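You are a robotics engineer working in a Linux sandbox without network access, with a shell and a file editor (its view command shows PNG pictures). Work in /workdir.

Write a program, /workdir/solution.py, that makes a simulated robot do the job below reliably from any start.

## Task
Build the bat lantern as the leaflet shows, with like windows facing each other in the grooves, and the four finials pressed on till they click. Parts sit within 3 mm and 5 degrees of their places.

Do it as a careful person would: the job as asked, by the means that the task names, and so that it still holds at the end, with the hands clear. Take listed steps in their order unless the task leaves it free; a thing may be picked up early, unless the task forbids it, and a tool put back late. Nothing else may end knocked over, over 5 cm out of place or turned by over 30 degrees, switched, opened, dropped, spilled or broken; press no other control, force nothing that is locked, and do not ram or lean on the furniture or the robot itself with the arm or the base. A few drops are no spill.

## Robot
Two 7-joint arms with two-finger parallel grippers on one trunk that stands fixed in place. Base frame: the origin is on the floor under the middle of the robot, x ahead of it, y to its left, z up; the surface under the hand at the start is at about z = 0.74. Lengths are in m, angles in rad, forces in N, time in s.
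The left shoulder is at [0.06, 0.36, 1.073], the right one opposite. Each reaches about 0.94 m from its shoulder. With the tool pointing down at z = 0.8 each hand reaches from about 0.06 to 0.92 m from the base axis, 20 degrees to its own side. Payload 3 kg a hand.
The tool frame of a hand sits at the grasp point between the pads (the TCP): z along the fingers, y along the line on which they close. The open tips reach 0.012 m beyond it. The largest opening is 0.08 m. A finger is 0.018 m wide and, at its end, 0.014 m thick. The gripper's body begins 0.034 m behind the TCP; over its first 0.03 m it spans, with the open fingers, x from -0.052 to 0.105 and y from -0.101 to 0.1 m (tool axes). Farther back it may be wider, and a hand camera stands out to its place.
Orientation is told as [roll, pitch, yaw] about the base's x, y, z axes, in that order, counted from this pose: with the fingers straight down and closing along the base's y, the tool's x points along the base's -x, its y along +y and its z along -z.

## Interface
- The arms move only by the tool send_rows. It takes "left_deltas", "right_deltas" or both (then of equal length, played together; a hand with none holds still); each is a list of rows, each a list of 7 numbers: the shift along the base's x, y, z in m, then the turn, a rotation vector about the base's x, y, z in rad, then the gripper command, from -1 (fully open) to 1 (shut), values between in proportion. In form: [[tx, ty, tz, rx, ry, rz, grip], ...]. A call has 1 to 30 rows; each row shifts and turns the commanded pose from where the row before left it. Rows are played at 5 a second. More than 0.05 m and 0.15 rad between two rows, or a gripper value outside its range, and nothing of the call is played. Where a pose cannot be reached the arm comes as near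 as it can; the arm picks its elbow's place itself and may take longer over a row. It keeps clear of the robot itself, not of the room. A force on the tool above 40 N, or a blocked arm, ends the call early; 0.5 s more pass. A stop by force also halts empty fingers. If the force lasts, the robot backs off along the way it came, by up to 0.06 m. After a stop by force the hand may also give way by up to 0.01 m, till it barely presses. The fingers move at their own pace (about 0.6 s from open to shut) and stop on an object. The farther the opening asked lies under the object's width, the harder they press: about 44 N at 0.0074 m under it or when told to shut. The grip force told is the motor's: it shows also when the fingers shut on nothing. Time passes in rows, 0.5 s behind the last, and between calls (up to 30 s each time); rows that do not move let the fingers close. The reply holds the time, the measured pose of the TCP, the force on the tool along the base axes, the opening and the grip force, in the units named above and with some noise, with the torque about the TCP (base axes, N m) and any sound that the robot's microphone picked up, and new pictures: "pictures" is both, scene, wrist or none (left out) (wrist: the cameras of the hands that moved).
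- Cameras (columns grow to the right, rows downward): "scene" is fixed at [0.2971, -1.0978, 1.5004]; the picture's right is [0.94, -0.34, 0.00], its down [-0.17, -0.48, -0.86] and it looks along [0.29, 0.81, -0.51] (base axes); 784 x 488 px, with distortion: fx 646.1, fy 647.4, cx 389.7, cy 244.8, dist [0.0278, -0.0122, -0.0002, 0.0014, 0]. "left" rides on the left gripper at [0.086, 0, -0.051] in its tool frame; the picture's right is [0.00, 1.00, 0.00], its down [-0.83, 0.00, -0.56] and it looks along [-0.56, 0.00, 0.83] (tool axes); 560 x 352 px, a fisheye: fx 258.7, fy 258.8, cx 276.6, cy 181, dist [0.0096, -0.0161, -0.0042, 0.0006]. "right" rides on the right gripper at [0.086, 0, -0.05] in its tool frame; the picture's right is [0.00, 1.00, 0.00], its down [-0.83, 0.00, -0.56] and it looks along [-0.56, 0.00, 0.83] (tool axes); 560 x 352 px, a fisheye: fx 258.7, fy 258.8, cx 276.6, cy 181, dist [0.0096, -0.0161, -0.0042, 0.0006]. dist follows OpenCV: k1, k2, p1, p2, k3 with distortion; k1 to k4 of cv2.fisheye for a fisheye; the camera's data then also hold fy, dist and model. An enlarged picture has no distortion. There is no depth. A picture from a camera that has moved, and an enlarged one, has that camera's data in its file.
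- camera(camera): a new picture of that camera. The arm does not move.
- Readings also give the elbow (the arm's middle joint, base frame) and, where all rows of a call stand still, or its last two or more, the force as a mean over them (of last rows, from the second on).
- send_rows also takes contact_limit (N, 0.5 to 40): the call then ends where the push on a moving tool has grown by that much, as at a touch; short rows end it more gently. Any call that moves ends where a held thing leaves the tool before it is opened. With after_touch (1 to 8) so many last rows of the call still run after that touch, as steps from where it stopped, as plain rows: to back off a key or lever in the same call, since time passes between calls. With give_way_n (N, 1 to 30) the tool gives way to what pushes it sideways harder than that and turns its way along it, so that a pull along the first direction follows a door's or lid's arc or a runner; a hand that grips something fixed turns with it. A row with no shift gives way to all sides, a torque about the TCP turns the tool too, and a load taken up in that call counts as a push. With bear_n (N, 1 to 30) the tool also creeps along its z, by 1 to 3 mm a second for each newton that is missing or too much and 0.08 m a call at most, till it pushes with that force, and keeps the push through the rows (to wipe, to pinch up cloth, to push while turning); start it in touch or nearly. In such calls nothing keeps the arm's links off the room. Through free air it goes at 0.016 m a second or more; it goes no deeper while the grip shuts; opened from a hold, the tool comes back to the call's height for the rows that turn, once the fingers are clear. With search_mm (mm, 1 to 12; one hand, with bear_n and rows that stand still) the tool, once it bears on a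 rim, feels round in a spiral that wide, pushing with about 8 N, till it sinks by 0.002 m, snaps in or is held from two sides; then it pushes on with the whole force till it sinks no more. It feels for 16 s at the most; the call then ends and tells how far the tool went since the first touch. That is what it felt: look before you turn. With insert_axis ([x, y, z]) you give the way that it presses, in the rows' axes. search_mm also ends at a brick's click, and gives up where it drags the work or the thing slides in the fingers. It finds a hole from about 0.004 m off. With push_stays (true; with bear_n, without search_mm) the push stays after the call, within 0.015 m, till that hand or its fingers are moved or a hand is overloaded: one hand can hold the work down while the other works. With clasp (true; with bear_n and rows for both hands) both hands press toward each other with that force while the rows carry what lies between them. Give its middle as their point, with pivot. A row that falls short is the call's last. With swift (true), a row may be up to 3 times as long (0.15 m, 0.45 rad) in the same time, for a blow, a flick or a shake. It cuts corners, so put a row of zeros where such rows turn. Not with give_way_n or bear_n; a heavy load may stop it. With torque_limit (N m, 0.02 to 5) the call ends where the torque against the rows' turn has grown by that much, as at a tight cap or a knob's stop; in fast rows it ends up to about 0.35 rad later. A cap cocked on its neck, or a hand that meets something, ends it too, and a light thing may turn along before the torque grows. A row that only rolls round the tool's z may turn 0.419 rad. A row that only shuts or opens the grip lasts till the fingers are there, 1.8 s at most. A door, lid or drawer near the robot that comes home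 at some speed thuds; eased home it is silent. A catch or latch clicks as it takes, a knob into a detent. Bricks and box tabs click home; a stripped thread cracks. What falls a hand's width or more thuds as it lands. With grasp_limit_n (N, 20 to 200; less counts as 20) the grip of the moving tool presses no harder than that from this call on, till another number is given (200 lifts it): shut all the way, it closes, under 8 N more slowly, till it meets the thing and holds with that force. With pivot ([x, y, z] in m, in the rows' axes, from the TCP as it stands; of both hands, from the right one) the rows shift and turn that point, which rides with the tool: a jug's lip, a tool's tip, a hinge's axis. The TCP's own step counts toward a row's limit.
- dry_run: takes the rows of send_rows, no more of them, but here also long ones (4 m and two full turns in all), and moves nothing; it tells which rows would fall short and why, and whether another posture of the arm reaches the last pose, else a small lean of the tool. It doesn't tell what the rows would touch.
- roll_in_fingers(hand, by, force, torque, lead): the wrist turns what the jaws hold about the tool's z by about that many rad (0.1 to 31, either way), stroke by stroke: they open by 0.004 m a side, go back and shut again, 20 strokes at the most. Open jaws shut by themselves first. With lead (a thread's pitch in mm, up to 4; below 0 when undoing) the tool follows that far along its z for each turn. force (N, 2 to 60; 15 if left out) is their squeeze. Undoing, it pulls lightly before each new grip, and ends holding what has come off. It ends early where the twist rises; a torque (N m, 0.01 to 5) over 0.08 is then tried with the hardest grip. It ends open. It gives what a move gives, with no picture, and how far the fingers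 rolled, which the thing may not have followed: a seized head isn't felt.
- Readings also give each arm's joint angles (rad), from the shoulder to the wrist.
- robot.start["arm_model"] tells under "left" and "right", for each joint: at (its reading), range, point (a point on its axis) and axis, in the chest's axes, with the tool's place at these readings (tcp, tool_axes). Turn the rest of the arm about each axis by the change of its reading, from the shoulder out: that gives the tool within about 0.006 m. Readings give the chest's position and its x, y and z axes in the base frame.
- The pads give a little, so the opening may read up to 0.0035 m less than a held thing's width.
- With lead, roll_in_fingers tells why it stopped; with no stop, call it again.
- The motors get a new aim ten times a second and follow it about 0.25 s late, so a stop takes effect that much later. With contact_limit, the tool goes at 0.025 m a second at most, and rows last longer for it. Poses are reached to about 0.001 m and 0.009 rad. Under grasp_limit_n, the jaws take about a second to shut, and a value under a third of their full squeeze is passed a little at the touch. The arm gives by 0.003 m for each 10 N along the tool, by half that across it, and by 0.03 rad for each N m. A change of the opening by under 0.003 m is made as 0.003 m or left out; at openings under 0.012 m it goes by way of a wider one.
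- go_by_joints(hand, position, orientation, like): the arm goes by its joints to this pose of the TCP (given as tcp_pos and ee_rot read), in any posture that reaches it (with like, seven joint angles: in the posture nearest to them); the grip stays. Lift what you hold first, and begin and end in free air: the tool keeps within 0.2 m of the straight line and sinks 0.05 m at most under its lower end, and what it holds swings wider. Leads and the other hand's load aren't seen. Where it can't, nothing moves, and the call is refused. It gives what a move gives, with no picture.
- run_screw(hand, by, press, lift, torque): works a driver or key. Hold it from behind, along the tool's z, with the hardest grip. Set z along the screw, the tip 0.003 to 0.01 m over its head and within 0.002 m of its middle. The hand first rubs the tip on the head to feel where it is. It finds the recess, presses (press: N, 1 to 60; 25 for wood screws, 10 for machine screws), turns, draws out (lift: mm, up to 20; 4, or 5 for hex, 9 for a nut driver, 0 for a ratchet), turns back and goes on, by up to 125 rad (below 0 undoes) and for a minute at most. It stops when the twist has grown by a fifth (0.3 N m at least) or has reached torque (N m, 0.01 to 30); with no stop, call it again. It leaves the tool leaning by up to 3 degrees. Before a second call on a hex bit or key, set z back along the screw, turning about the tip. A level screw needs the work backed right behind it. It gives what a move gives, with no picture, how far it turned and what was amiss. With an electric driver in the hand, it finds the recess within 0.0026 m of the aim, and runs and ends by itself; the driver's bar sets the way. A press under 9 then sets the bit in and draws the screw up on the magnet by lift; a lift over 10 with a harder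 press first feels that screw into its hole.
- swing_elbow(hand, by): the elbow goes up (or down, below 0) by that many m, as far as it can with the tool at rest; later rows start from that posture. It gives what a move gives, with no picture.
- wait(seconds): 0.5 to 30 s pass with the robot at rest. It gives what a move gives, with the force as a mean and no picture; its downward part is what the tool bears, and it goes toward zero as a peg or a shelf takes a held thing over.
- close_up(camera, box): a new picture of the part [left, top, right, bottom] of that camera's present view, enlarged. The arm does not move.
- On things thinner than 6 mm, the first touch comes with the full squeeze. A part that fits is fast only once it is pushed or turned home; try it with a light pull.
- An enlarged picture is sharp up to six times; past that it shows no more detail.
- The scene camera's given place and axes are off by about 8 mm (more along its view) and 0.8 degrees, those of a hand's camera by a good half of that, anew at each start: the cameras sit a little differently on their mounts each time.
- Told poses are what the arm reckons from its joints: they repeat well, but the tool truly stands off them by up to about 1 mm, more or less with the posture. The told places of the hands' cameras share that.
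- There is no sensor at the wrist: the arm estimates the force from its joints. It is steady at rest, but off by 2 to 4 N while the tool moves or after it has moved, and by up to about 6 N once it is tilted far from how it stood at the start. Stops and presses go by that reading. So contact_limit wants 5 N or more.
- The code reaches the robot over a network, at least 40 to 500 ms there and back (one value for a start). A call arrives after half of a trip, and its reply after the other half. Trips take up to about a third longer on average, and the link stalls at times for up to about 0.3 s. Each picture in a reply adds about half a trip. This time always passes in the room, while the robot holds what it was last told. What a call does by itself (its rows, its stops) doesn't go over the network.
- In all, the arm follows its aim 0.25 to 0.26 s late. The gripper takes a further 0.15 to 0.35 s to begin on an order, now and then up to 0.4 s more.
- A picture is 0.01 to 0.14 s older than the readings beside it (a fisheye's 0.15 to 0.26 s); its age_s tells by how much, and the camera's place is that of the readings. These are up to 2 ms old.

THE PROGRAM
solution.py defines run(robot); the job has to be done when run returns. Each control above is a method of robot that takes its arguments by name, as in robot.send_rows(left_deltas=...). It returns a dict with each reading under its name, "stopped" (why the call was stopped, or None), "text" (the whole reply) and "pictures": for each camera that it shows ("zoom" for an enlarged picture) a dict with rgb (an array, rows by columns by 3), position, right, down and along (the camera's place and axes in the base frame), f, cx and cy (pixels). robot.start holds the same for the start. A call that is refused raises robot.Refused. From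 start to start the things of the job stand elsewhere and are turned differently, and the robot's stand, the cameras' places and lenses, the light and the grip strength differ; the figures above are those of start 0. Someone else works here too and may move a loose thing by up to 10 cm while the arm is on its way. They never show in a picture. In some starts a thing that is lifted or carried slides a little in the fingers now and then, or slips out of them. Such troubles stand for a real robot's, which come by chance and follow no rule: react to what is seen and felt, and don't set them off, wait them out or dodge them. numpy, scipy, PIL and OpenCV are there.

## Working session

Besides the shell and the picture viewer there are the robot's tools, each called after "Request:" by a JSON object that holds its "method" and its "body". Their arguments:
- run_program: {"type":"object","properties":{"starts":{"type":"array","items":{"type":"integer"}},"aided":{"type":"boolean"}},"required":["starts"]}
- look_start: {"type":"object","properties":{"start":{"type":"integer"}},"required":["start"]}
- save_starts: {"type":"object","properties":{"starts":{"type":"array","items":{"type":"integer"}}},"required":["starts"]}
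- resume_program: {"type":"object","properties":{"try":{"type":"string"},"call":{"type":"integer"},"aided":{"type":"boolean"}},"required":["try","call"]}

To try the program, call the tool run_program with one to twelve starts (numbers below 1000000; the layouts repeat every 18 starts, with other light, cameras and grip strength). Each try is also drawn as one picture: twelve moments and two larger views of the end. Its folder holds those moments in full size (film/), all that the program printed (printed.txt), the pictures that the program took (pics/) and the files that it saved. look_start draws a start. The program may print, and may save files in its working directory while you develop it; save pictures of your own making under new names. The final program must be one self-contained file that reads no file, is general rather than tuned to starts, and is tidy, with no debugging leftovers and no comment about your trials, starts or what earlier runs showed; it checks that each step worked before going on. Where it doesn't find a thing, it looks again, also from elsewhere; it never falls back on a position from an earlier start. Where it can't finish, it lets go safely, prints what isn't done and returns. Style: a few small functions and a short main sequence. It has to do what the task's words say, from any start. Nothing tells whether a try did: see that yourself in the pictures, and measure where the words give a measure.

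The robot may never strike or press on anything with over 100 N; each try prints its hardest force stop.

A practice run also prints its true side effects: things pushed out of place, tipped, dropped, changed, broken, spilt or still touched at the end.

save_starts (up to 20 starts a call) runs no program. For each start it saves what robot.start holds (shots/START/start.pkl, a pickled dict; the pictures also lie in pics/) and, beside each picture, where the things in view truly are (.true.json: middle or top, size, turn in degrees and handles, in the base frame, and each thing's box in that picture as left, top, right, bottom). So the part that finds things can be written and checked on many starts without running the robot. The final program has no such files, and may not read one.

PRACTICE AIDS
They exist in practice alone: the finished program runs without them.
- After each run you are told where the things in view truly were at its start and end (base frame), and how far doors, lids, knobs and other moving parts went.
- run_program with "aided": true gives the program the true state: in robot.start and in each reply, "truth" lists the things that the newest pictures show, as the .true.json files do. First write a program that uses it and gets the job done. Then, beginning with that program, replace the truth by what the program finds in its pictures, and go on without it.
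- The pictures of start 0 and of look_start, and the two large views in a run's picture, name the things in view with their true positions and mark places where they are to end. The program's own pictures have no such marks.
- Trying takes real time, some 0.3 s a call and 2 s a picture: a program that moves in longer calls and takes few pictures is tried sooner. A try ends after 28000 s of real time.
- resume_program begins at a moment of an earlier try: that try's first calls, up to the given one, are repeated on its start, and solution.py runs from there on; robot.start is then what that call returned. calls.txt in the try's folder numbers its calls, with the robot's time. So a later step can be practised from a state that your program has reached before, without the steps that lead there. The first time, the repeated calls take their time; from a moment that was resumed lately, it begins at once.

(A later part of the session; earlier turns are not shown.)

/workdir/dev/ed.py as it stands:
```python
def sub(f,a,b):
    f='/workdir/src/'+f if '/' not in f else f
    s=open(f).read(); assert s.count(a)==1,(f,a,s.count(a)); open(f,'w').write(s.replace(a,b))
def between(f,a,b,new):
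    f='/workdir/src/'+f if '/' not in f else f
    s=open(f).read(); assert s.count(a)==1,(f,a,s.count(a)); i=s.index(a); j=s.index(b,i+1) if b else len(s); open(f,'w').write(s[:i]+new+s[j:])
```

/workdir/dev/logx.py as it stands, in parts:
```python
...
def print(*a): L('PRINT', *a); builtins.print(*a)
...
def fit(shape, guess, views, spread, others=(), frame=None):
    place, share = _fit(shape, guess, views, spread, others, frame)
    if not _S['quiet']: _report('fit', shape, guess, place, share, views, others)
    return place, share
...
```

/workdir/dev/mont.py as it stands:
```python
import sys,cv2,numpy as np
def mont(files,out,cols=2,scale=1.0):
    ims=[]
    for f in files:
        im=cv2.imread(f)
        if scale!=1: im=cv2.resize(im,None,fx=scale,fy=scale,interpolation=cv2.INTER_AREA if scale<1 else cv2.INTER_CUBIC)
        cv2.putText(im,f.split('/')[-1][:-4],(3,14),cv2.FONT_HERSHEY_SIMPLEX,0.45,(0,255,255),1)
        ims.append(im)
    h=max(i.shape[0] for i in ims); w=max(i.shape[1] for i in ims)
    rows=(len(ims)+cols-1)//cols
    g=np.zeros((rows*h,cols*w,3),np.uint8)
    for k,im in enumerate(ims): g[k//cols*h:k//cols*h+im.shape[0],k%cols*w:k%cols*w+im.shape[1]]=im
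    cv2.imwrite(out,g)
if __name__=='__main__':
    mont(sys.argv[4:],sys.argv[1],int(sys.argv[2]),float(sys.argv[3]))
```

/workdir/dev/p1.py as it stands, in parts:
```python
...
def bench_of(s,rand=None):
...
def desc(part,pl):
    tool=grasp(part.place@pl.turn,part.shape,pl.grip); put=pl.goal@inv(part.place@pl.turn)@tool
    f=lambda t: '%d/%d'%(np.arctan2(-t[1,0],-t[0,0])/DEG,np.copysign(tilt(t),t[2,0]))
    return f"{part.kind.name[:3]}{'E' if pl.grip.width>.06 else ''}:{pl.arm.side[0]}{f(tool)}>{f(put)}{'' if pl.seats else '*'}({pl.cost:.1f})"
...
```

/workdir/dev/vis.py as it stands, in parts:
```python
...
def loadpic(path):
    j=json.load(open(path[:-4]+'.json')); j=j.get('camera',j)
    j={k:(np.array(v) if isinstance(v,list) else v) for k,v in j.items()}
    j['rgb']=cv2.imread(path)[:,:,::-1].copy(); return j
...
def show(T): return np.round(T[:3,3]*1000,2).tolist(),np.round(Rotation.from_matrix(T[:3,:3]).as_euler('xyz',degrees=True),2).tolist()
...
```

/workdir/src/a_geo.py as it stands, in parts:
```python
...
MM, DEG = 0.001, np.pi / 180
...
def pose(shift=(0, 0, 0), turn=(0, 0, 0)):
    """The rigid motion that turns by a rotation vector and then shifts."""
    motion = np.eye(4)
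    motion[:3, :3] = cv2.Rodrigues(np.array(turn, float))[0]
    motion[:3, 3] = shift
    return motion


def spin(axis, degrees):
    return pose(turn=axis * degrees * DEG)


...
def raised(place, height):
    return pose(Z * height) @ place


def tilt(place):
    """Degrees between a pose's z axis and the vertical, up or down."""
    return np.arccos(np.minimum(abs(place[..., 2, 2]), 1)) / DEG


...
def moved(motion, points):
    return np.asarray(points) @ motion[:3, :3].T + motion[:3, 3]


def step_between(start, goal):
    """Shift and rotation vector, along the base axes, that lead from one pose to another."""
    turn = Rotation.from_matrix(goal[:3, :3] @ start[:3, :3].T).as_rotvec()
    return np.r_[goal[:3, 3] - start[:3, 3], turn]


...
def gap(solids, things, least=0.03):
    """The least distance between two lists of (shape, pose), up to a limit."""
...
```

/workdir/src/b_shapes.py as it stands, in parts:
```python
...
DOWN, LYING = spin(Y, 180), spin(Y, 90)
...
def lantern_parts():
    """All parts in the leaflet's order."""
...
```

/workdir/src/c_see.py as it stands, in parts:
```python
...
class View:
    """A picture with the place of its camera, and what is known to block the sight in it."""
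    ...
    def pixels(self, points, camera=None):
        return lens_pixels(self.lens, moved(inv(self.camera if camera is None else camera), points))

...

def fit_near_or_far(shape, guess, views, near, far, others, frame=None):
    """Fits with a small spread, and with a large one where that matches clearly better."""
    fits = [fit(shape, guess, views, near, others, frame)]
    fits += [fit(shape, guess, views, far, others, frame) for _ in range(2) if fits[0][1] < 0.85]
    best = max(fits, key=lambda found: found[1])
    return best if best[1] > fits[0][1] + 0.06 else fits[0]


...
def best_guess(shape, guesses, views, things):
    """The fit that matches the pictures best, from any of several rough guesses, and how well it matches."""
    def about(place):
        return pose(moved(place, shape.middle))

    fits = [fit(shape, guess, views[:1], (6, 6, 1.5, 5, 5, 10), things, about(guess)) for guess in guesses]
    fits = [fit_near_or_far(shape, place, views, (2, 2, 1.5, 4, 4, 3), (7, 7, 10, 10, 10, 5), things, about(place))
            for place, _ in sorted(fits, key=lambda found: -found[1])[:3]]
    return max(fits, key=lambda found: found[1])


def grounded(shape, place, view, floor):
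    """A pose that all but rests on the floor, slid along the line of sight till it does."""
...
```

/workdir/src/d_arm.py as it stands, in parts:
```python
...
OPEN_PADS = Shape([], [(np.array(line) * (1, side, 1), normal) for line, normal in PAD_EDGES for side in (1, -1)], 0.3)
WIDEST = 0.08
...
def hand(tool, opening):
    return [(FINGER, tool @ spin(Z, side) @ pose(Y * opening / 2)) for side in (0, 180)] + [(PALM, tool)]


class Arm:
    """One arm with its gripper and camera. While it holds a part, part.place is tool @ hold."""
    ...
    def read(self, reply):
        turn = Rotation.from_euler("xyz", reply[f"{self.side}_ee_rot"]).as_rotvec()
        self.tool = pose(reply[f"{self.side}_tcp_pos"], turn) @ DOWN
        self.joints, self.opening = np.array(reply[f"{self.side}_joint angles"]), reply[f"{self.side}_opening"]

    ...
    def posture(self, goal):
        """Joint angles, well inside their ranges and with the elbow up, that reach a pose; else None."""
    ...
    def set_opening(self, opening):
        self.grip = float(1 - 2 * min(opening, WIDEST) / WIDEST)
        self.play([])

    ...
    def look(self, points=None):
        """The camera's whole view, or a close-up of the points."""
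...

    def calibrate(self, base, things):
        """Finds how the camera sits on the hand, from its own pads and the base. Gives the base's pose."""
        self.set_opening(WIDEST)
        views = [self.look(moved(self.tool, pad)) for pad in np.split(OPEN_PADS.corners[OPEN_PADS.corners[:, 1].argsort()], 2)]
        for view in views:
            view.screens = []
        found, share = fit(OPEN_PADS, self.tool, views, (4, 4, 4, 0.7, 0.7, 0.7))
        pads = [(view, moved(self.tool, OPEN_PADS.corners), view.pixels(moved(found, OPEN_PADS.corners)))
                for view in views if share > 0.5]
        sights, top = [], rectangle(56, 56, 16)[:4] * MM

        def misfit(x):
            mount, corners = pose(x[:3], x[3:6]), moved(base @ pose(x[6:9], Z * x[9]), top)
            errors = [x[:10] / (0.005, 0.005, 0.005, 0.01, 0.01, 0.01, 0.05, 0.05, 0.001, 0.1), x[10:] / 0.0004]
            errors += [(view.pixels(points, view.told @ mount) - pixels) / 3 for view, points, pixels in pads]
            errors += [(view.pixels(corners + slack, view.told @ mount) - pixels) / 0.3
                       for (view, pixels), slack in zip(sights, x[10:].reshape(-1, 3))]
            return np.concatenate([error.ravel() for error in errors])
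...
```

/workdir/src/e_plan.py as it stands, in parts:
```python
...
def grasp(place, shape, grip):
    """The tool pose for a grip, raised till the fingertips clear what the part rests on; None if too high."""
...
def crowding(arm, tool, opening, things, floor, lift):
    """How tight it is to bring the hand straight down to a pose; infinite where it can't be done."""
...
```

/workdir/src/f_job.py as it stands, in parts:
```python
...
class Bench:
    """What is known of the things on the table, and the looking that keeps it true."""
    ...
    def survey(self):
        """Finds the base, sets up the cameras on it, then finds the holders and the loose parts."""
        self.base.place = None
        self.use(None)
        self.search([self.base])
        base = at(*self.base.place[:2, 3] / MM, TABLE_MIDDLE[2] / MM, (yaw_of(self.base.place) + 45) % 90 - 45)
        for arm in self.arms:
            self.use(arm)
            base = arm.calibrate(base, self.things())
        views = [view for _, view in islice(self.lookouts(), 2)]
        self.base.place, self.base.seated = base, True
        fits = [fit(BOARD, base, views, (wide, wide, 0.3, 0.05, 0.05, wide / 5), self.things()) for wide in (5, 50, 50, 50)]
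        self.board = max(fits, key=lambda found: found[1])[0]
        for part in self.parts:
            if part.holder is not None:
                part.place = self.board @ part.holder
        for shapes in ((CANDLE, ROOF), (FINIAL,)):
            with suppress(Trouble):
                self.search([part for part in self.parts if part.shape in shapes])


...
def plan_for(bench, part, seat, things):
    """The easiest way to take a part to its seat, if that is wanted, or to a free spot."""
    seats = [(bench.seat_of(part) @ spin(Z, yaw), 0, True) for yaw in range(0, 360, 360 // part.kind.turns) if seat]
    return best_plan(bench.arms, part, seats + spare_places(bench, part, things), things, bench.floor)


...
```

View /workdir/pics/m.png

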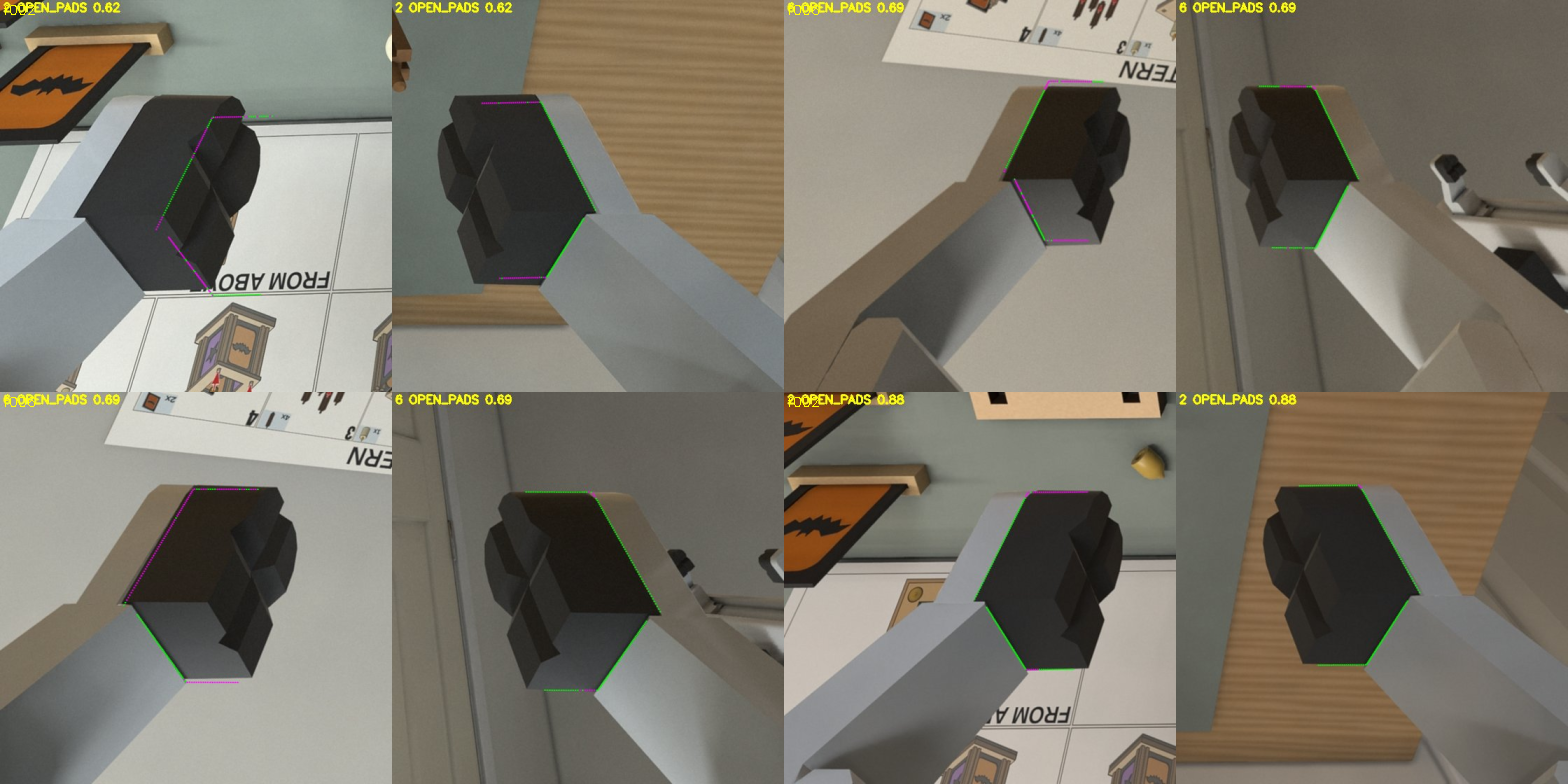

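```bash
cd /workdir; cat runs/015_start8/calls.txt | head -24; cat runs/015_start8/pics/010_zoom.json | head -c 900
```

```text
1 3.4 s send_rows
2 7.4 s send_rows
3 9.7 s send_rows
4 13.4 s send_rows
5 14.0 s camera
6 15.1 s close_up
7 17.7 s send_rows
8 18.2 s close_up
9 19.1 s close_up
10 21.9 s send_rows
11 22.4 s close_up
12 26.9 s send_rows
13 27.5 s close_up
14 32.1 s send_rows
15 32.7 s close_up
16 38.1 s send_rows
17 39.4 s send_rows
18 39.9 s close_up
19 40.7 s close_up
20 45.9 s send_rows
21 46.5 s close_up
22 51.2 s send_rows
23 51.7 s close_up
24 58.2 s send_rows
{"position": [0.4854, 0.1709, 1.0978], "right": [0.0001, 1.0, -0.0012], "down": [0.9241, 0.0005, 0.3822], "along": [0.3822, -0.0012, -0.9241], "f": 945.5, "cx": 824.4, "cy": -196.2, "age_s": 0.184}
```

```bash
cd /workdir; ls shots | tr '\n' ' '; cat > dev/c1.py <<'EOF'
exec(open('/workdir/dev/vis.py').read())
import os,re
def pairs():
    for run in sorted(glob.glob('/workdir/runs/01[45]_start*')):
        s=int(run.split('start')[1]); st=pickle.load(open(f'/workdir/shots/{s}/start.pkl','rb'))
        zs=sorted(glob.glob(run+'/pics/*_zoom.png'))[:14]; pics=[loadpic(z) for z in zs]
        idx=[i for i in range(len(pics)-1) if pics[i]['cx']>600 and pics[i+1]['cx']<0 and norm(pics[i]['position']-pics[i+1]['position'])<0.002]
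        for side,i in zip(('left','right'),idx):
            tool=pose(st[f'{side}_tcp_pos'],Rotation.from_euler('xyz',st[f'{side}_ee_rot']).as_rotvec())@DOWN
            eye=inv(tool)@View(st['pictures'][side]).told
            views=[View(p) for p in pics[i:i+2]]
            yield run[14:],side,views,views[1].told@inv(eye)
if __name__=='__main__':
  for name,side,views,tool in pairs():
    out=[];t=time.time()
    for k in range(12):
        f,sh=fit(OPEN_PADS,tool,views,(5,5,5,0.5,0.5,0.5))
        f2,sh2=fit(OPEN_PADS,f,views,(1,1,1,0.5,0.5,0.5))
        out.append((sh,sh2,step_between(tool,f2)))
    best=max(out,key=lambda o:o[1])
    print(name,side,' '.join('%d/%d'%(a*100,b*100) for a,b,_ in out),np.round(best[2][:3]/MM,1),np.round(best[2][3:]/DEG,1),'%.2fs'%((time.time()-t)/12))
EOF
python3 dev/c1.py
```

```text
0 1 10 11 12 13 14 15 16 17 2 3 4 5 6 7 8 9 014_start0 left 95/94 95/93 95/93 95/93 95/94 95/94 95/94 95/94 95/93 95/94 95/93 95/93 [-0.5 -1.7 -2.5] [0.4 0.4 0.6] 0.15s
014_start0 right 89/88 88/88 89/89 89/88 88/89 89/88 88/89 87/89 89/88 89/89 89/88 89/88 [-1.3  3.6  6.9] [-0.5  0.4  0.3] 0.10s
014_start2 left 95/94 67/94 95/94 95/94 95/94 95/94 95/94 95/94 95/94 95/94 95/94 95/94 [ 6.3  6.8 -7.2] [ 0.4 -0.1  0.4] 0.10s
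014_start2 right 92/92 92/92 92/92 92/92 92/92 92/92 92/92 92/92 92/92 92/92 92/92 92/92 [-1.  -0.6 -4.5] [-0.1  0.1  0.1] 0.09s
014_start3 left 90/90 90/90 91/90 90/90 91/90 90/90 91/90 90/90 90/90 90/90 91/90 90/90 [0.3 4.5 3.1] [ 0.4 -0.1  0.2] 0.09s
014_start3 right 83/88 81/89 88/89 64/89 89/88 88/89 88/89 88/89 89/89 88/89 88/89 89/89 [-2.2 -7.   1.7] [-0.6 -0.2  0.2] 0.09s
014_start4 left 94/94 94/94 94/95 94/94 94/94 94/94 94/94 94/94 94/94 94/94 94/94 94/94 [-1.2 -2.9  1.9] [ 0.1 -0.1  0.1] 0.10s
014_start4 right 91/91 91/91 91/91 91/91 92/91 92/91 91/91 91/91 91/91 92/91 91/92 91/91 [ 6.2 -1.3  6.2] [-0.  -0.2 -0.2] 0.10s
014_start5 left 95/95 95/95 95/95 95/95 95/95 95/95 95/95 95/95 95/95 95/95 95/95 95/95 [-3.   1.7 -1. ] [ 0.3  0.4 -0. ] 0.10s
014_start5 right 86/92 92/92 86/92 92/92 92/92 86/92 92/92 86/91 92/92 92/92 92/92 92/92 [ 7.3 -1.2 -1.7] [-0.4 -0.1 -0.2] 0.10s
014_start7 left 96/96 96/96 96/96 96/96 96/96 96/96 96/96 96/96 96/96 96/96 96/96 96/96 [-1.  -2.5  5.8] [-0.2  0.1  0.4] 0.10s
014_start7 right 95/95 95/95 95/95 95/95 95/95 95/95 95/95 95/95 95/95 95/95 95/95 95/95 [-3.1 -1.8 -0.5] [-0.4  0.6 -0. ] 0.10s
015_start10 left 90/90 90/90 90/90 90/90 90/90 90/90 90/90 90/90 90/90 90/90 89/90 90/90 [ 2.6  0.  -4. ] [0.1 0.2 0.3] 0.10s
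015_start10 right 94/93 94/93 94/93 94/93 94/93 94/93 94/93 94/93 94/93 94/93 94/93 94/93 [ 1.8  3.6 -3.8] [ 0.1  0.1 -0.7] 0.10s
015_start11 left 94/93 94/93 94/93 93/93 93/94 93/93 94/93 94/93 94/94 94/94 94/93 94/93 [ 1.6 -3.7 -3.9] [-0.3  0.  -0.2] 0.11s
015_start11 right 87/87 87/88 88/88 90/88 87/88 87/88 87/88 89/88 89/88 87/88 87/87 87/87 [2.2 2.3 1.4] [0.  0.2 0.5] 0.10s
015_start12 left 88/87 88/88 88/88 88/88 88/88 88/88 87/88 87/87 88/88 88/87 88/88 88/87 [1.8 2.4 2.5] [-0.  -0.2  0.7] 0.09s
015_start12 right 93/93 93/93 93/93 93/93 93/93 93/93 93/93 93/93 93/93 93/93 93/93 93/93 [5.6 7.5 0.6] [-0.1 -0.2 -0.2] 0.09s
015_start14 left 92/92 92/92 91/92 92/92 92/92 92/92 92/92 92/92 92/92 92/92 91/92 91/92 [ 4.1 -2.3 -4. ] [-0.1  0.3  0.1] 0.09s
015_start14 right 94/94 94/94 94/94 93/94 93/94 93/94 71/94 94/94 88/93 91/93 94/94 93/93 [-5.5 -6.9  3.8] [ 0.3  0.3 -0.1] 0.08s
015_start3 left 88/88 88/88 88/88 88/88 88/88 88/88 88/88 88/88 88/88 88/88 88/88 88/88 [0.3 4.5 3.1] [ 0.4 -0.2  0.3] 0.08s
015_start3 right 89/89 66/89 65/89 90/89 65/89 89/89 88/88 89/90 88/89 88/89 89/89 89/89 [-2.3 -6.8  1.8] [-0.8 -0.1 -0. ] 0.08s
015_start8 left 88/86 88/86 87/86 88/86 89/86 60/87 88/86 87/86 87/86 87/86 88/86 87/86 [-3.1 -6.2  7.6] [-0.2  0.3  0. ] 0.09s
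015_start8 right 93/93 93/94 93/93 93/93 93/93 93/93 93/93 93/93 93/94 93/93 93/93 93/93 [-0.1  2.8  4.1] [-0.1 -0.2  0.2] 0.10s
```

```bash
cd /workdir; python3 - <<'EOF'
exec(open('dev/ed.py').read())
between('d_arm.py','        self.set_opening(WIDEST)\n','        sights, top =','''        pads = self.pad_sights()
''')
sub('d_arm.py','''    def calibrate(self''','''    def pad_sights(self):
        """The corners of the open pads, and where close-ups show them, as (view, points, pixels)."""
        self.set_opening(WIDEST)
        corners = OPEN_PADS.corners
        views = [self.look(moved(self.tool, corners[corners[:, 1] * side > 0])) for side in (-1, 1)]
        for view in views:
            view.screens = []
        rough = [fit(OPEN_PADS, self.tool, views, (5, 5, 5, 0.5, 0.5, 0.5))[0] for _ in range(6)]
        found, share = best_fit(fit(OPEN_PADS, guess, views, (1, 1, 1, 0.5, 0.5, 0.5)) for guess in rough)
        return [(view, moved(self.tool, corners), view.pixels(moved(found, corners))) for view in views if share > 0.7]

    def calibrate(self''')
sub('c_see.py','''def fit_near_or_far(''','''def best_fit(fits):
    return max(fits, key=lambda found: found[1])


def fit_near_or_far(''')
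sub('c_see.py','''    best = max(fits, key=lambda found: found[1])
    return best if''','''    best = best_fit(fits)
    return best if''')
sub('c_see.py','''    return max(fits, key=lambda found: found[1])


def grounded''','''    return best_fit(fits)


def grounded''')
sub('f_job.py',"max(fits, key=lambda found: found[1])[0]","best_fit(fits)[0]")
EOF
cat > dev/sl.sh <<'EOF'
#!/bin/bash
# sl.sh run : short log
grep -E "advance|PRINT|DROPPED|TEXT|plan_for|best_drag|SKIPPED|END|Error" /workdir/runs/$1/log.txt | sed 's/=========== //; s/  -> //' | cut -c1-${2:-150}
EOF
chmod +x dev/sl.sh; dev/sl.sh 015_start3; sed -n '/candle #1 try 1/,/try 4/p' runs/015_start3/log.txt | cut -c1-220
```

```text
   0.0 advance base #0 try 1 call 0
  92.9 advance SEATED
  92.9 advance candle #1 try 1 call 62
  92.9 plan_for NONE candle
  92.9 best_drag left [874.7, 339.7, 817.8] rpy[180.0, 15.0, 180.0] pull [-0.0, -160.0, 0.0]
 128.4 advance candle #1 try 2 call 69
 141.8 advance candle #1 try 3 call 84
 141.8 plan_for NONE candle
 141.8 PRINT there is no way to get at the candle
 148.7 advance candle #1 try 4 call 86
 161.7 advance candle #1 try 5 call 99
 161.7 plan_for NONE candle
 161.7 PRINT there is no way to get at the candle
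 168.3 advance candle #1 try 6 call 101
 181.1 advance candle #1 try 7 call 114
 181.1 plan_for NONE candle
 181.1 PRINT there is no way to get at the candle
 188.0 advance candle #1 try 8 call 116
 200.9 advance candle #1 try 9 call 129
 200.9 plan_for NONE candle
 200.9 PRINT there is no way to get at the candle
 207.9 advance candle #1 try 10 call 131
 221.0 advance candle #1 try 11 call 144
 221.0 plan_for NONE candle
 221.0 PRINT there is no way to get at the candle
 228.0 advance candle #1 try 12 call 146
 250.1 advance candle #1 try 13 call 165
 250.1 plan_for NONE candle
 250.1 PRINT there is no way to get at the candle
 257.7 advance candle #1 try 14 call 167
 278.9 PRINT Not done: candle, post, post, post, post, bat window, bat window, star window, star window, top frame, finial, finial, finial, finial, ro
 278.9 END real 198 s cpu 71
  92.9 advance =========== candle #1 try 1 call 62
  92.9   -> plan_for NONE candle
  92.9   -> best_drag left [874.7, 339.7, 817.8] rpy[180.0, 15.0, 180.0] pull [-0.0, -160.0, 0.0]
 116.9       play l {'contact_limit': 7} err [1.69, -0.63, 7.32] [-0.0, 0.1, 0.11] z 818.1 F [0.9, -1.2, -0.5] w 0.0 stopped in row 9 touchan
 126.6       play l {'contact_limit': 20} err [-1.2, 0.7, -0.2] [0.0, -0.0, -0.11] z 816.4 F [0.2, -0.5, -0.5] w 0.0 
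 128.4 advance =========== candle #1 try 2 call 69
 128.4 search ['candle']
 131.0    nof#30 LANTERN sh 0.99 (0.99/846) moved [0.68, 0.95, -1.11] [-0.01, 0.04, -0.05] at [759.9, 71.0, 744.5] rpy[-0.0, 0.0, -0.1] TRUTH d[-0.1, 1.0, -1.5] yaw -90.0 tilt 0
 131.0    rest1#31 CANDLE sh 0.16 (0.08/231 0.24/217) moved [0.0, 0.0, 0.0] [0.0, 0.0, 0.0] at [869.4, 173.9, 744.4] rpy[-1.5, -0.4, 2.3] TRUTH d[-0.9, -117.3, 12.9] yaw 178.0 tilt 90
 131.0    nof#32 LANTERN sh 0.99 (0.99/846) moved [0.49, 0.83, -0.9] [-0.01, 0.03, -0.04] at [759.7, 70.8, 744.8] rpy[-0.0, 0.0, -0.1] TRUTH d[-0.3, 0.8, -1.2] yaw -90.0 tilt 0
 131.0    rest13#33 CANDLE sh 0.86 (0.79/124 0.92/116) moved [0.0, 0.0, 0.0] [0.0, 0.0, 0.0] at [868.6, 319.6, 760.8] rpy[65.4, 87.9, -26.6] TRUTH d[-2.5, -1.9, 0.2] yaw 178.0 tilt 90
 141.8    nof#34 CANDLE sh 0.68 (0.29/115 0.88/234) moved [0.86, -0.66, 0.14] [1.71, 1.19, 0.85] at [869.8, 319.3, 760.4] rpy[140.9, 89.0, 49.6] TRUTH d[-0.9, -2.2, -1.0] yaw 178.0 tilt 90
 141.8 advance =========== candle #1 try 3 call 84
 141.8   -> plan_for NONE candle
 141.8 PRINT there is no way to get at the candle
 148.7 advance =========== candle #1 try 4 call 86
 207.9 advance =========== candle #1 try 10 call 131
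 207.9 search ['candle']
 212.8    nof#44 LANTERN sh 0.99 (0.99/846) moved [0.85, 1.0, -1.18] [-0.01, 0.04, -0.04] at [760.1, 71.0, 744.5] rpy[-0.0, 0.0, -0.1] TRUTH d[0.1, 1.0, -1.5] yaw -90.0 tilt 0
 212.8    rest1#45 CANDLE sh 0.66 (0.64/155 0.78/104) moved [0.0, 0.0, 0.0] [0.0, 0.0, 0.0] at [870.7, 321.7, 759.6] rpy[-24.1, 87.0, -119.0] TRUTH d[-1.8, 0.4, 0.0] yaw 178.0 tilt 90
 221.0    nof#46 CANDLE sh 0.59 (0.38/140 0.70/240) moved [-0.41, -0.37, 1.01] [0.9, 0.18, 2.92] at [869.8, 321.3, 761.3] rpy[-38.3, 87.6, -130.2] TRUTH d[-1.2, -0.2, 1.2] yaw 178.0 tilt 90
 221.0 advance =========== candle #1 try 11 call 144
 221.0   -> plan_for NONE candle
 221.0 PRINT there is no way to get at the candle
 228.0 advance =========== candle #1 try 12 call 146
 228.0 search ['candle']
 233.0    nof#47 LANTERN sh 0.99 (0.99/846) moved [0.81, 1.04, -1.2] [-0.01, 0.04, -0.04] at [760.1, 71.0, 744.5] rpy[-0.0, 0.0, -0.1] TRUTH d[0.1, 1.0, -1.5] yaw -90.0 tilt 0
 233.0    rest1#48 CANDLE sh 0.63 (0.72/142 0.48/100) moved [0.0, 0.0, 0.0] [0.0, 0.0, 0.0] at [868.4, 321.3, 761.3] rpy[-69.6, 86.2, -161.9] TRUTH d[-2.8, -0.1, 1.0] yaw 178.0 tilt 90
 233.0    nof#49 LANTERN sh 0.99 (0.99/846) moved [0.13, 0.68, -0.57] [-0.0, 0.03, -0.03] at [759.4, 70.7, 745.1] rpy[-0.0, 0.0, -0.1] TRUTH d[-0.6, 0.7, -0.9] yaw -90.0 tilt 0
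 233.0    rest13#50 CANDLE sh 0.49 (0.44/50 0.53/28) moved [0.0, 0.0, 0.0] [0.0, 0.0, 0.0] at [967.5, 191.4, 779.8] rpy[-124.1, 76.4, 139.2] TRUTH d[93.8, -129.6, 14.9] yaw 178.0 tilt 90
 233.0    nof#51 LANTERN sh 0.99 (0.99/846) moved [0.32, 0.74, -0.69] [-0.0, 0.03, -0.03] at [759.6, 70.7, 745.0] rpy[-0.0, 0.0, -0.1] TRUTH d[-0.4, 0.7, -1.0] yaw -90.0 tilt 0
 233.0    rest84#52 CANDLE sh 0.45 (0.44/154 0.48/172) moved [0.0, 0.0, 0.0] [0.0, 0.0, 0.0] at [957.7, 190.9, 753.2] rpy[45.7, 9.3, -67.7] TRUTH d[69.5, -112.2, 12.5] yaw 178.0 tilt 90
 233.0    nof#53 LANTERN sh 0.99 (0.99/846) moved [0.29, 0.75, -0.71] [-0.01, 0.03, -0.04] at [759.5, 70.8, 744.9] rpy[-0.0, 0.0, -0.1] TRUTH d[-0.5, 0.8, -1.1] yaw -90.0 tilt 0
 233.0    rest13#54 CANDLE sh 0.75 (0.67/141 0.81/109) moved [0.0, 0.0, 0.0] [0.0, 0.0, 0.0] at [870.4, 321.5, 759.9] rpy[36.5, 87.4, -57.6] TRUTH d[-1.7, 0.1, -0.0] yaw 178.0 tilt 90
 250.1    nof#55 CANDLE sh 0.68 (0.35/115 0.84/234) moved [-0.37, -2.6, -0.19] [3.25, 1.42, 2.35] at [869.7, 318.8, 760.1] rpy[-179.0, 88.9, 89.4] TRUTH d[-1.1, -2.7, -1.5] yaw 178.0 tilt 90
 250.1 advance =========== candle #1 try 13 call 165
 250.1   -> plan_for NONE candle
 250.1 PRINT there is no way to get at the candle
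 257.7 advance =========== candle #1 try 14 call 167
 257.7 search ['candle']
 262.7    nof#56 LANTERN sh 0.99 (0.99/846) moved [0.87, 0.94, -1.17] [-0.01, 0.04, -0.05] at [760.1, 71.0, 744.5] rpy[-0.0, 0.0, -0.1] TRUTH d[0.1, 1.0, -1.5] yaw -90.0 tilt 0
 262.7    rest1#57 CANDLE sh 0.76 (0.71/131 0.78/115) moved [0.0, 0.0, 0.0] [0.0, 0.0, 0.0] at [869.7, 321.0, 760.2] rpy[92.0, 86.6, 0.5] TRUTH d[-1.1, -0.4, -0.8] yaw 178.0 tilt 90
 270.8    nof#58 CANDLE sh 0.66 (0.30/115 0.86/234) moved [0.26, -1.64, 0.46] [0.86, 2.61, 0.23] at [869.8, 319.4, 760.8] rpy[138.4, 88.8, 47.1] TRUTH d[-0.9, -2.1, -0.7] yaw 178.0 tilt 90
 278.9 PRINT Not done: candle, post, post, post, post, bat window, bat window, star window, star window, top frame, finial, finial, finial, finial, roof
 278.9 END real 198 s cpu 71
```

```bash
cd /workdir; cat dev/p1.py; sed -n 1,45p runs/015_start3/log.txt | cut -c1-200 | tail -28
```

```text
exec(open('/workdir/dev/vis.py').read())
class Fake: pass
def truth_of(s):
    seen=[]
    for c in ('scene','left','right'):
        j=json.load(open(f'/workdir/shots/{s}/pics/000_{c}.true.json')); j=j if isinstance(j,list) else j.get('things',j)
        for t in j:
            if not any(norm(np.subtract(t['centre'],u['centre']))<0.003 for u in seen): seen.append(t)
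    return seen
def bench_of(s,rand=None):
    r=Fake(); r.start=pickle.load(open(f'/workdir/shots/{s}/start.pkl','rb')); b=Bench(r); T=truth_of(s)
    t=[t for t in T if t['name']=='lantern base'][0]
    b.board=pose([*t['centre'][:2],0.746],Z*(t['yaw']+90)*DEG); b.base.place=b.board; b.base.seated=True
    for p in b.parts:
        if p.holder is not None: p.place=b.board@p.holder
    for n,k in (('pillar candle','candle'),('finial','finial'),('lantern roof','roof')):
        for t,p in zip([t for t in T if t['name']==n],[p for p in b.parts if p.kind.name==k]):
            R=spin(Z,t['yaw']-90 if rand is None else rand.uniform(0,360))@LYING if t['tilt']>45 else spin(Z,t['yaw'])
            P=pose([*t['centre'][:2],0])@R@pose(-p.shape.middle); p.place=raised(P,b.floor(P[:3,3])-lowest([(p.shape,P)]))
    return b
def desc(part,pl):
    tool=grasp(part.place@pl.turn,part.shape,pl.grip); put=pl.goal@inv(part.place@pl.turn)@tool
    f=lambda t: '%d/%d'%(np.arctan2(-t[1,0],-t[0,0])/DEG,np.copysign(tilt(t),t[2,0]))
    return f"{part.kind.name[:3]}{'E' if pl.grip.width>.06 else ''}:{pl.arm.side[0]}{f(tool)}>{f(put)}{'' if pl.seats else '*'}({pl.cost:.1f})"
if __name__=='__main__':
  for s in map(int,sys.argv[1:]):
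    b=bench_of(s); out=[]; t0=time.time()
    for p in b.parts:
        if p.place is None: p.seated=True; out.append('-'+p.kind.name[:3])
    while (pd:=next_part(b))[0] and pd[0].tries<4:
        p,due=pd
        p.tries+=1; pl=plan_for(b,p,due,b.things(p))
        if pl is None: out.append('NONE:'+p.kind.name+str(np.round((inv(b.board)@p.place)[:2,3]*1000))); 
        elif pl.seats: out.append(desc(p,pl) if pl.cost>5 else p.kind.name[0]); p.place=b.seat_of(p); p.seated=True
        else:
            out.append(desc(p,pl)); g=pl.goal; rest = pose(g[:3, 3], np.cross(g[:3, 2], Z) * (tilt(g) < 30)) @ pose(-g[:3, 3]) @ g
            p.place=raised(rest,b.floor(rest[:3,3])-lowest([(p.shape,rest)]))
        if pl is None and p.tries>=2: p.seated=True; p.place=None
    print(s,round(time.time()-t0,1),' '.join(out))
  58.1 search ['candle', 'roof']
  61.8    nof#14 LANTERN sh 0.99 (0.99/846) moved [0.47, 0.64, -1.04] [-0.01, 0.02, -0.02] at [759.7, 70.6, 744.6] rpy[-0.0, 0.0, -0.1] TRUTH d[-0.3, 0.7, -1.4] yaw -90.0 tilt 0
  61.8    rest13#15 CANDLE sh 0.39 (0.42/149 0.39/158) moved [0.0, 0.0, 0.0] [0.0, 0.0, 0.0] at [728.0, -108.1, 756.5] rpy[31.7, 84.6, -123.8] TRUTH d[-169.8, -456.2, -16.2] yaw 145.0 tilt 0
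  61.8    nof#16 LANTERN sh 0.99 (0.99/846) moved [0.03, 0.52, -0.59] [-0.0, 0.03, -0.03] at [759.3, 70.5, 745.1] rpy[-0.0, 0.0, -0.1] TRUTH d[-0.7, 0.5, -0.9] yaw -90.0 tilt 0
  61.8    rest13#17 CANDLE sh 0.88 (0.88/164 0.89/107) moved [0.0, 0.0, 0.0] [0.0, 0.0, 0.0] at [868.5, 334.6, 745.9] rpy[-0.3, 1.0, 5.0] TRUTH d[-2.0, -1.2, 0.4] yaw 145.0 tilt 0
  74.7    nof#18 LANTERN sh 0.99 (0.99/846) moved [-0.58, -1.42, 1.08] [-0.03, 0.01, 0.13] at [758.7, 68.6, 746.7] rpy[-0.0, 0.0, 0.0] TRUTH d[-1.3, -1.4, 0.7] yaw -90.0 tilt 0
  74.7    rest3#19 ROOF sh 0.78 (0.78/477 0.79/492) moved [0.0, 0.0, 0.0] [0.0, 0.0, 0.0] at [800.9, -287.4, 748.2] rpy[-0.0, -0.1, 53.8] TRUTH d[-2.2, 0.6, 2.7] yaw -126.0 tilt 0
  86.5    nof#20 LANTERN sh 0.99 (0.99/846) moved [0.54, 0.8, -0.86] [-0.01, 0.03, -0.03] at [759.8, 70.8, 744.8] rpy[-0.0, 0.0, -0.1] TRUTH d[-0.2, 0.8, -1.2] yaw -90.0 tilt 0
  86.5    rest13#21 CANDLE sh 0.89 (0.89/243 0.89/102) moved [0.0, 0.0, 0.0] [0.0, 0.0, 0.0] at [870.0, 334.4, 745.6] rpy[-0.4, -0.0, 1.6] TRUTH d[-1.0, -1.4, 0.1] yaw 145.0 tilt 0
  86.5 search ['finial', 'finial', 'finial', 'finial']
  92.9    nof#22 LANTERN sh 0.99 (0.99/846) moved [0.42, 0.5, -0.94] [-0.01, 0.02, -0.04] at [759.7, 70.5, 744.7] rpy[-0.0, 0.0, -0.1] TRUTH d[-0.3, 0.5, -1.3] yaw -90.0 tilt 0
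  92.9    rest13#23 FINIAL sh 0.84 (0.91/159 0.78/188) moved [0.0, 0.0, 0.0] [0.0, 0.0, 0.0] at [606.5, 286.8, 747.7] rpy[18.0, 88.8, -60.2] TRUTH d[-1.2, -0.9, 1.0] yaw 103.0 tilt 90
  92.9    nof#24 LANTERN sh 0.99 (0.99/846) moved [0.49, 0.77, -0.89] [-0.01, 0.03, -0.03] at [759.7, 70.8, 744.8] rpy[-0.0, 0.0, -0.1] TRUTH d[-0.3, 0.8, -1.2] yaw -90.0 tilt 0
  92.9    rest13#25 FINIAL sh 0.83 (0.89/172 0.78/165) moved [0.0, 0.0, 0.0] [0.0, 0.0, 0.0] at [824.5, 266.4, 752.4] rpy[-40.1, 82.8, 115.7] TRUTH d[-2.5, -1.2, 0.4] yaw 58.0 tilt 90
  92.9    nof#26 LANTERN sh 0.99 (0.99/846) moved [0.72, 0.88, -1.2] [-0.01, 0.03, -0.04] at [760.0, 70.9, 744.5] rpy[-0.0, 0.0, -0.1] TRUTH d[-0.0, 0.9, -1.5] yaw -90.0 tilt 0
  92.9    rest13#27 FINIAL sh 0.83 (0.85/186 0.94/35) moved [0.0, 0.0, 0.0] [0.0, 0.0, 0.0] at [766.7, 278.9, 752.8] rpy[-30.4, 87.2, -101.7] TRUTH d[-1.7, -1.6, 0.2] yaw 23.0 tilt 90
  92.9    nof#28 LANTERN sh 0.99 (0.99/846) moved [0.45, 0.48, -0.93] [-0.01, 0.02, -0.02] at [759.7, 70.5, 744.7] rpy[-0.0, 0.0, -0.1] TRUTH d[-0.3, 0.5, -1.3] yaw -90.0 tilt 0
  92.9    rest13#29 FINIAL sh 0.82 (0.81/247 0.83/240) moved [0.0, 0.0, 0.0] [0.0, 0.0, 0.0] at [642.6, 326.6, 753.6] rpy[30.7, 88.7, 130.4] TRUTH d[-1.3, -1.5, 0.8] yaw 7.0 tilt 90
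  92.9   -> advance SEATED
  92.9 advance =========== candle #1 try 1 call 62
  92.9   -> plan_for NONE candle
  92.9   -> best_drag left [874.7, 339.7, 817.8] rpy[180.0, 15.0, 180.0] pull [-0.0, -160.0, 0.0]
 116.9       play l {'contact_limit': 7} err [1.69, -0.63, 7.32] [-0.0, 0.1, 0.11] z 818.1 F [0.9, -1.2, -0.5] w 0.0 stopped in row 9 touchan
 126.6       play l {'contact_limit': 20} err [-1.2, 0.7, -0.2] [0.0, -0.0, -0.11] z 816.4 F [0.2, -0.5, -0.5] w 0.0 
 128.4 advance =========== candle #1 try 2 call 69
 128.4 search ['candle']
 131.0    nof#30 LANTERN sh 0.99 (0.99/846) moved [0.68, 0.95, -1.11] [-0.01, 0.04, -0.05] at [759.9, 71.0, 744.5] rpy[-0.0, 0.0, -0.1] TRUTH d[-0.1, 1.0, -1.5] yaw -90.0 tilt 0
 131.0    rest1#31 CANDLE sh 0.16 (0.08/231 0.24/217) moved [0.0, 0.0, 0.0] [0.0, 0.0, 0.0] at [869.4, 173.9, 744.4] rpy[-1.5, -0.4, 2.3] TRUTH d[-0.9, -117.3, 12.9] yaw 178.0 tilt 90
```

```bash
cd /workdir; ls runs/015_start3 | grep -v "^f[0-9]"; ls runs/015_start3/film | head -20
```

```text
calls.txt
film
film.png
fits.pkl
log.txt
pics
printed.txt
solution.py
states.pkl
00_0s.png
01_21s.png
02_44s.png
03_60s.png
04_82s.png
05_99s.png
06_124s.png
07_148s.png
08_176s.png
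09_208s.png
10_245s.png
11_279s.png
```

```bash
cd /workdir; cat > dev/st.py <<'EOF'
exec(open('/workdir/dev/p1.py').read().split("if __name__")[0])
def states(run):
    f=open(f'/workdir/runs/{run}/states.pkl','rb')
    while True:
        try: yield pickle.load(f)
        except EOFError: return
def bench_at(run,call):
    st=next(s for s in states(run) if s['call']==call); b=Bench.__new__(Bench); b.arms=[]; b.parts=lantern_parts()
    for d in st['arms']:
        a=Arm.__new__(Arm); vars(a).update(d,robot=None,part=None); a.lens['rgb']=np.zeros(a.lens['rgb'],np.uint8); b.arms.append(a)
    for q,d in zip(b.parts,st['parts']): vars(q).update(d)
    b.base,b.board,b.working=b.parts[0],st['board'],[b.arms[i] for i in st['working']]
    return b
EOF
cat > /tmp/a.py <<'EOF'
exec(open('/workdir/dev/st.py').read())
b=bench_at('015_start3',62); p=b.parts[1]; print(show(b.board),show(p.place))
b2=bench_of(3); print(show(b2.board),show(b2.parts[1].place)); pl=plan_for(b2,b2.parts[1],True,b2.things(b2.parts[1])); print(desc(b2.parts[1],pl))
things=b.things(p)
for grip in p.kind.grips:
  for yaw in range(0,360,30):
    tool=grasp(p.place@spin(Z,yaw),p.shape,grip)
    if tool is None or tool[2,2]>-0.6: continue
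    a=b.arms[0]; j=a.posture(tool); j2=a.posture(raised(tool,0.055))
    if j is not None: print(yaw,'%d/%d'%(np.arctan2(-tool[1,0],-tool[0,0])/DEG,np.copysign(tilt(tool),tool[2,0])),np.round(j,2),j2 is not None,[(round(gap(hand(tool,0.04),[t])*1000,1)) for t in things if gap(hand(tool,0.04),[t])<0.01], crowding(a,tool,0.04,things+[(p.shape,p.place)],0.746,0.055))
EOF
python3 /tmp/a.py; python3 dev/mont.py pics/m.png 2 1 runs/015_start3/film/05_99s.png runs/015_start3/film/06_124s.png
```

```text
([758.71, 67.88, 745.3], [-0.01, 0.0, -0.16]) ([870.12, 334.44, 745.39], [-0.36, -0.03, 1.65])
([760.0, 70.0, 746.0], [0.0, 0.0, 0.0]) ([871.0, 336.0, 746.0], [0.0, 0.0, 145.0])
can:l115/45>-149/44(10.5)
30 31/-44 [ 0.03  1.08  0.    1.27 -1.34  0.41  1.76] True [np.float64(-1.0), np.float64(6.7), np.float64(-10.5), np.float64(-7.1), np.float64(-30.4), np.float64(3.7), np.float64(-9.0)] inf
60 61/-44 [ 0.15  1.21  0.    1.   -1.    0.9   1.87] True [np.float64(-5.1), np.float64(-28.3), np.float64(-12.7), np.float64(-29.9), np.float64(2.2)] inf
300 -58/-45 [-0.06  1.16  0.    1.11  1.09  0.79 -1.86] True [np.float64(2.2), np.float64(6.0), np.float64(0.5)] inf
330 -28/-45 [ 0.05  1.08  0.    1.27  1.42  0.31 -1.73] True [np.float64(8.0), np.float64(-10.8), np.float64(-21.9)] inf
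30 31/-29 [ 0.04  1.09  0.    1.24 -0.68  0.45  1.16] True [np.float64(2.7), np.float64(1.7), np.float64(-26.2)] inf
60 61/-29 [ 0.11  1.2   0.    0.97 -0.64  0.86  1.59] True [np.float64(-15.2), np.float64(-3.5), np.float64(-29.4)] inf
300 -58/-30 [-0.03  1.16  0.    1.06  0.69  0.76 -1.52] True [np.float64(9.4), np.float64(5.3), np.float64(-10.5)] inf
330 -28/-30 [ 0.03  1.08  0.    1.28  0.66  0.38 -1.03] True [np.float64(3.6), np.float64(1.1), np.float64(-30.3)] inf
0 1/-15 [ 0.03  1.13  0.    1.12 -0.02  0.63  0.07] True [np.float64(-8.1), np.float64(-2.5), np.float64(-14.1)] inf
30 31/-14 [ 0.05  1.16  0.    1.05 -0.21  0.73  0.75] True [np.float64(1.3), np.float64(-11.1)] inf
60 61/-14 [ 0.07  1.26  0.    0.84 -0.28  0.96  1.3 ] True [np.float64(-10.2), np.float64(-13.5)] inf
300 -58/-15 [-0.01  1.22  0.    0.9   0.29  0.9  -1.2 ] True [np.float64(5.6), np.float64(-24.1)] inf
330 -28/-15 [ 0.02  1.15  0.    1.08  0.2   0.69 -0.62] True [np.float64(-0.5), np.float64(-31.1)] inf
120 121/15 [-0.01  1.23  0.    0.9   0.3   0.9   1.94] False [np.float64(5.6), np.float64(-24.1)] inf
180 -178/15 [ 0.03  1.13  0.    1.13 -0.02  0.63 -3.07] True [np.float64(-8.1), np.float64(-14.1)] inf
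210 -148/14 [ 0.05  1.16  0.    1.05 -0.21  0.72 -2.39] True [np.float64(-12.6)] inf
240 -118/14 [ 0.07  1.25  0.    0.84 -0.29  0.96 -1.84] True [np.float64(-13.5)] inf
120 121/30 [-0.03  1.17  0.    1.06  0.69  0.77  1.62] True [np.float64(9.4), np.float64(5.3), np.float64(-10.5)] inf
210 -148/29 [ 0.04  1.09  0.    1.24 -0.68  0.45 -1.98] True [np.float64(2.7), np.float64(-26.2)] inf
240 -118/29 [ 0.11  1.2   0.    0.97 -0.65  0.86 -1.55] True [np.float64(4.0), np.float64(-3.5), np.float64(-29.4)] inf
120 121/45 [-0.06  1.16  0.    1.1   1.09  0.79  1.28] True [np.float64(6.4), np.float64(6.0), np.float64(0.5)] inf
150 151/45 [0.05 1.08 0.   1.27 1.43 0.32 1.41] True [np.float64(8.0), np.float64(-10.8), np.float64(-21.9)] inf
210 -148/44 [ 0.03  1.08  0.    1.27 -1.35  0.41 -1.37] True [np.float64(6.7), np.float64(-10.5), np.float64(-7.1), np.float64(-30.4)] inf
240 -118/44 [ 0.15  1.21  0.    1.01 -1.    0.9  -1.27] True [np.float64(-28.3), np.float64(-12.7), np.float64(-29.9)] inf
```

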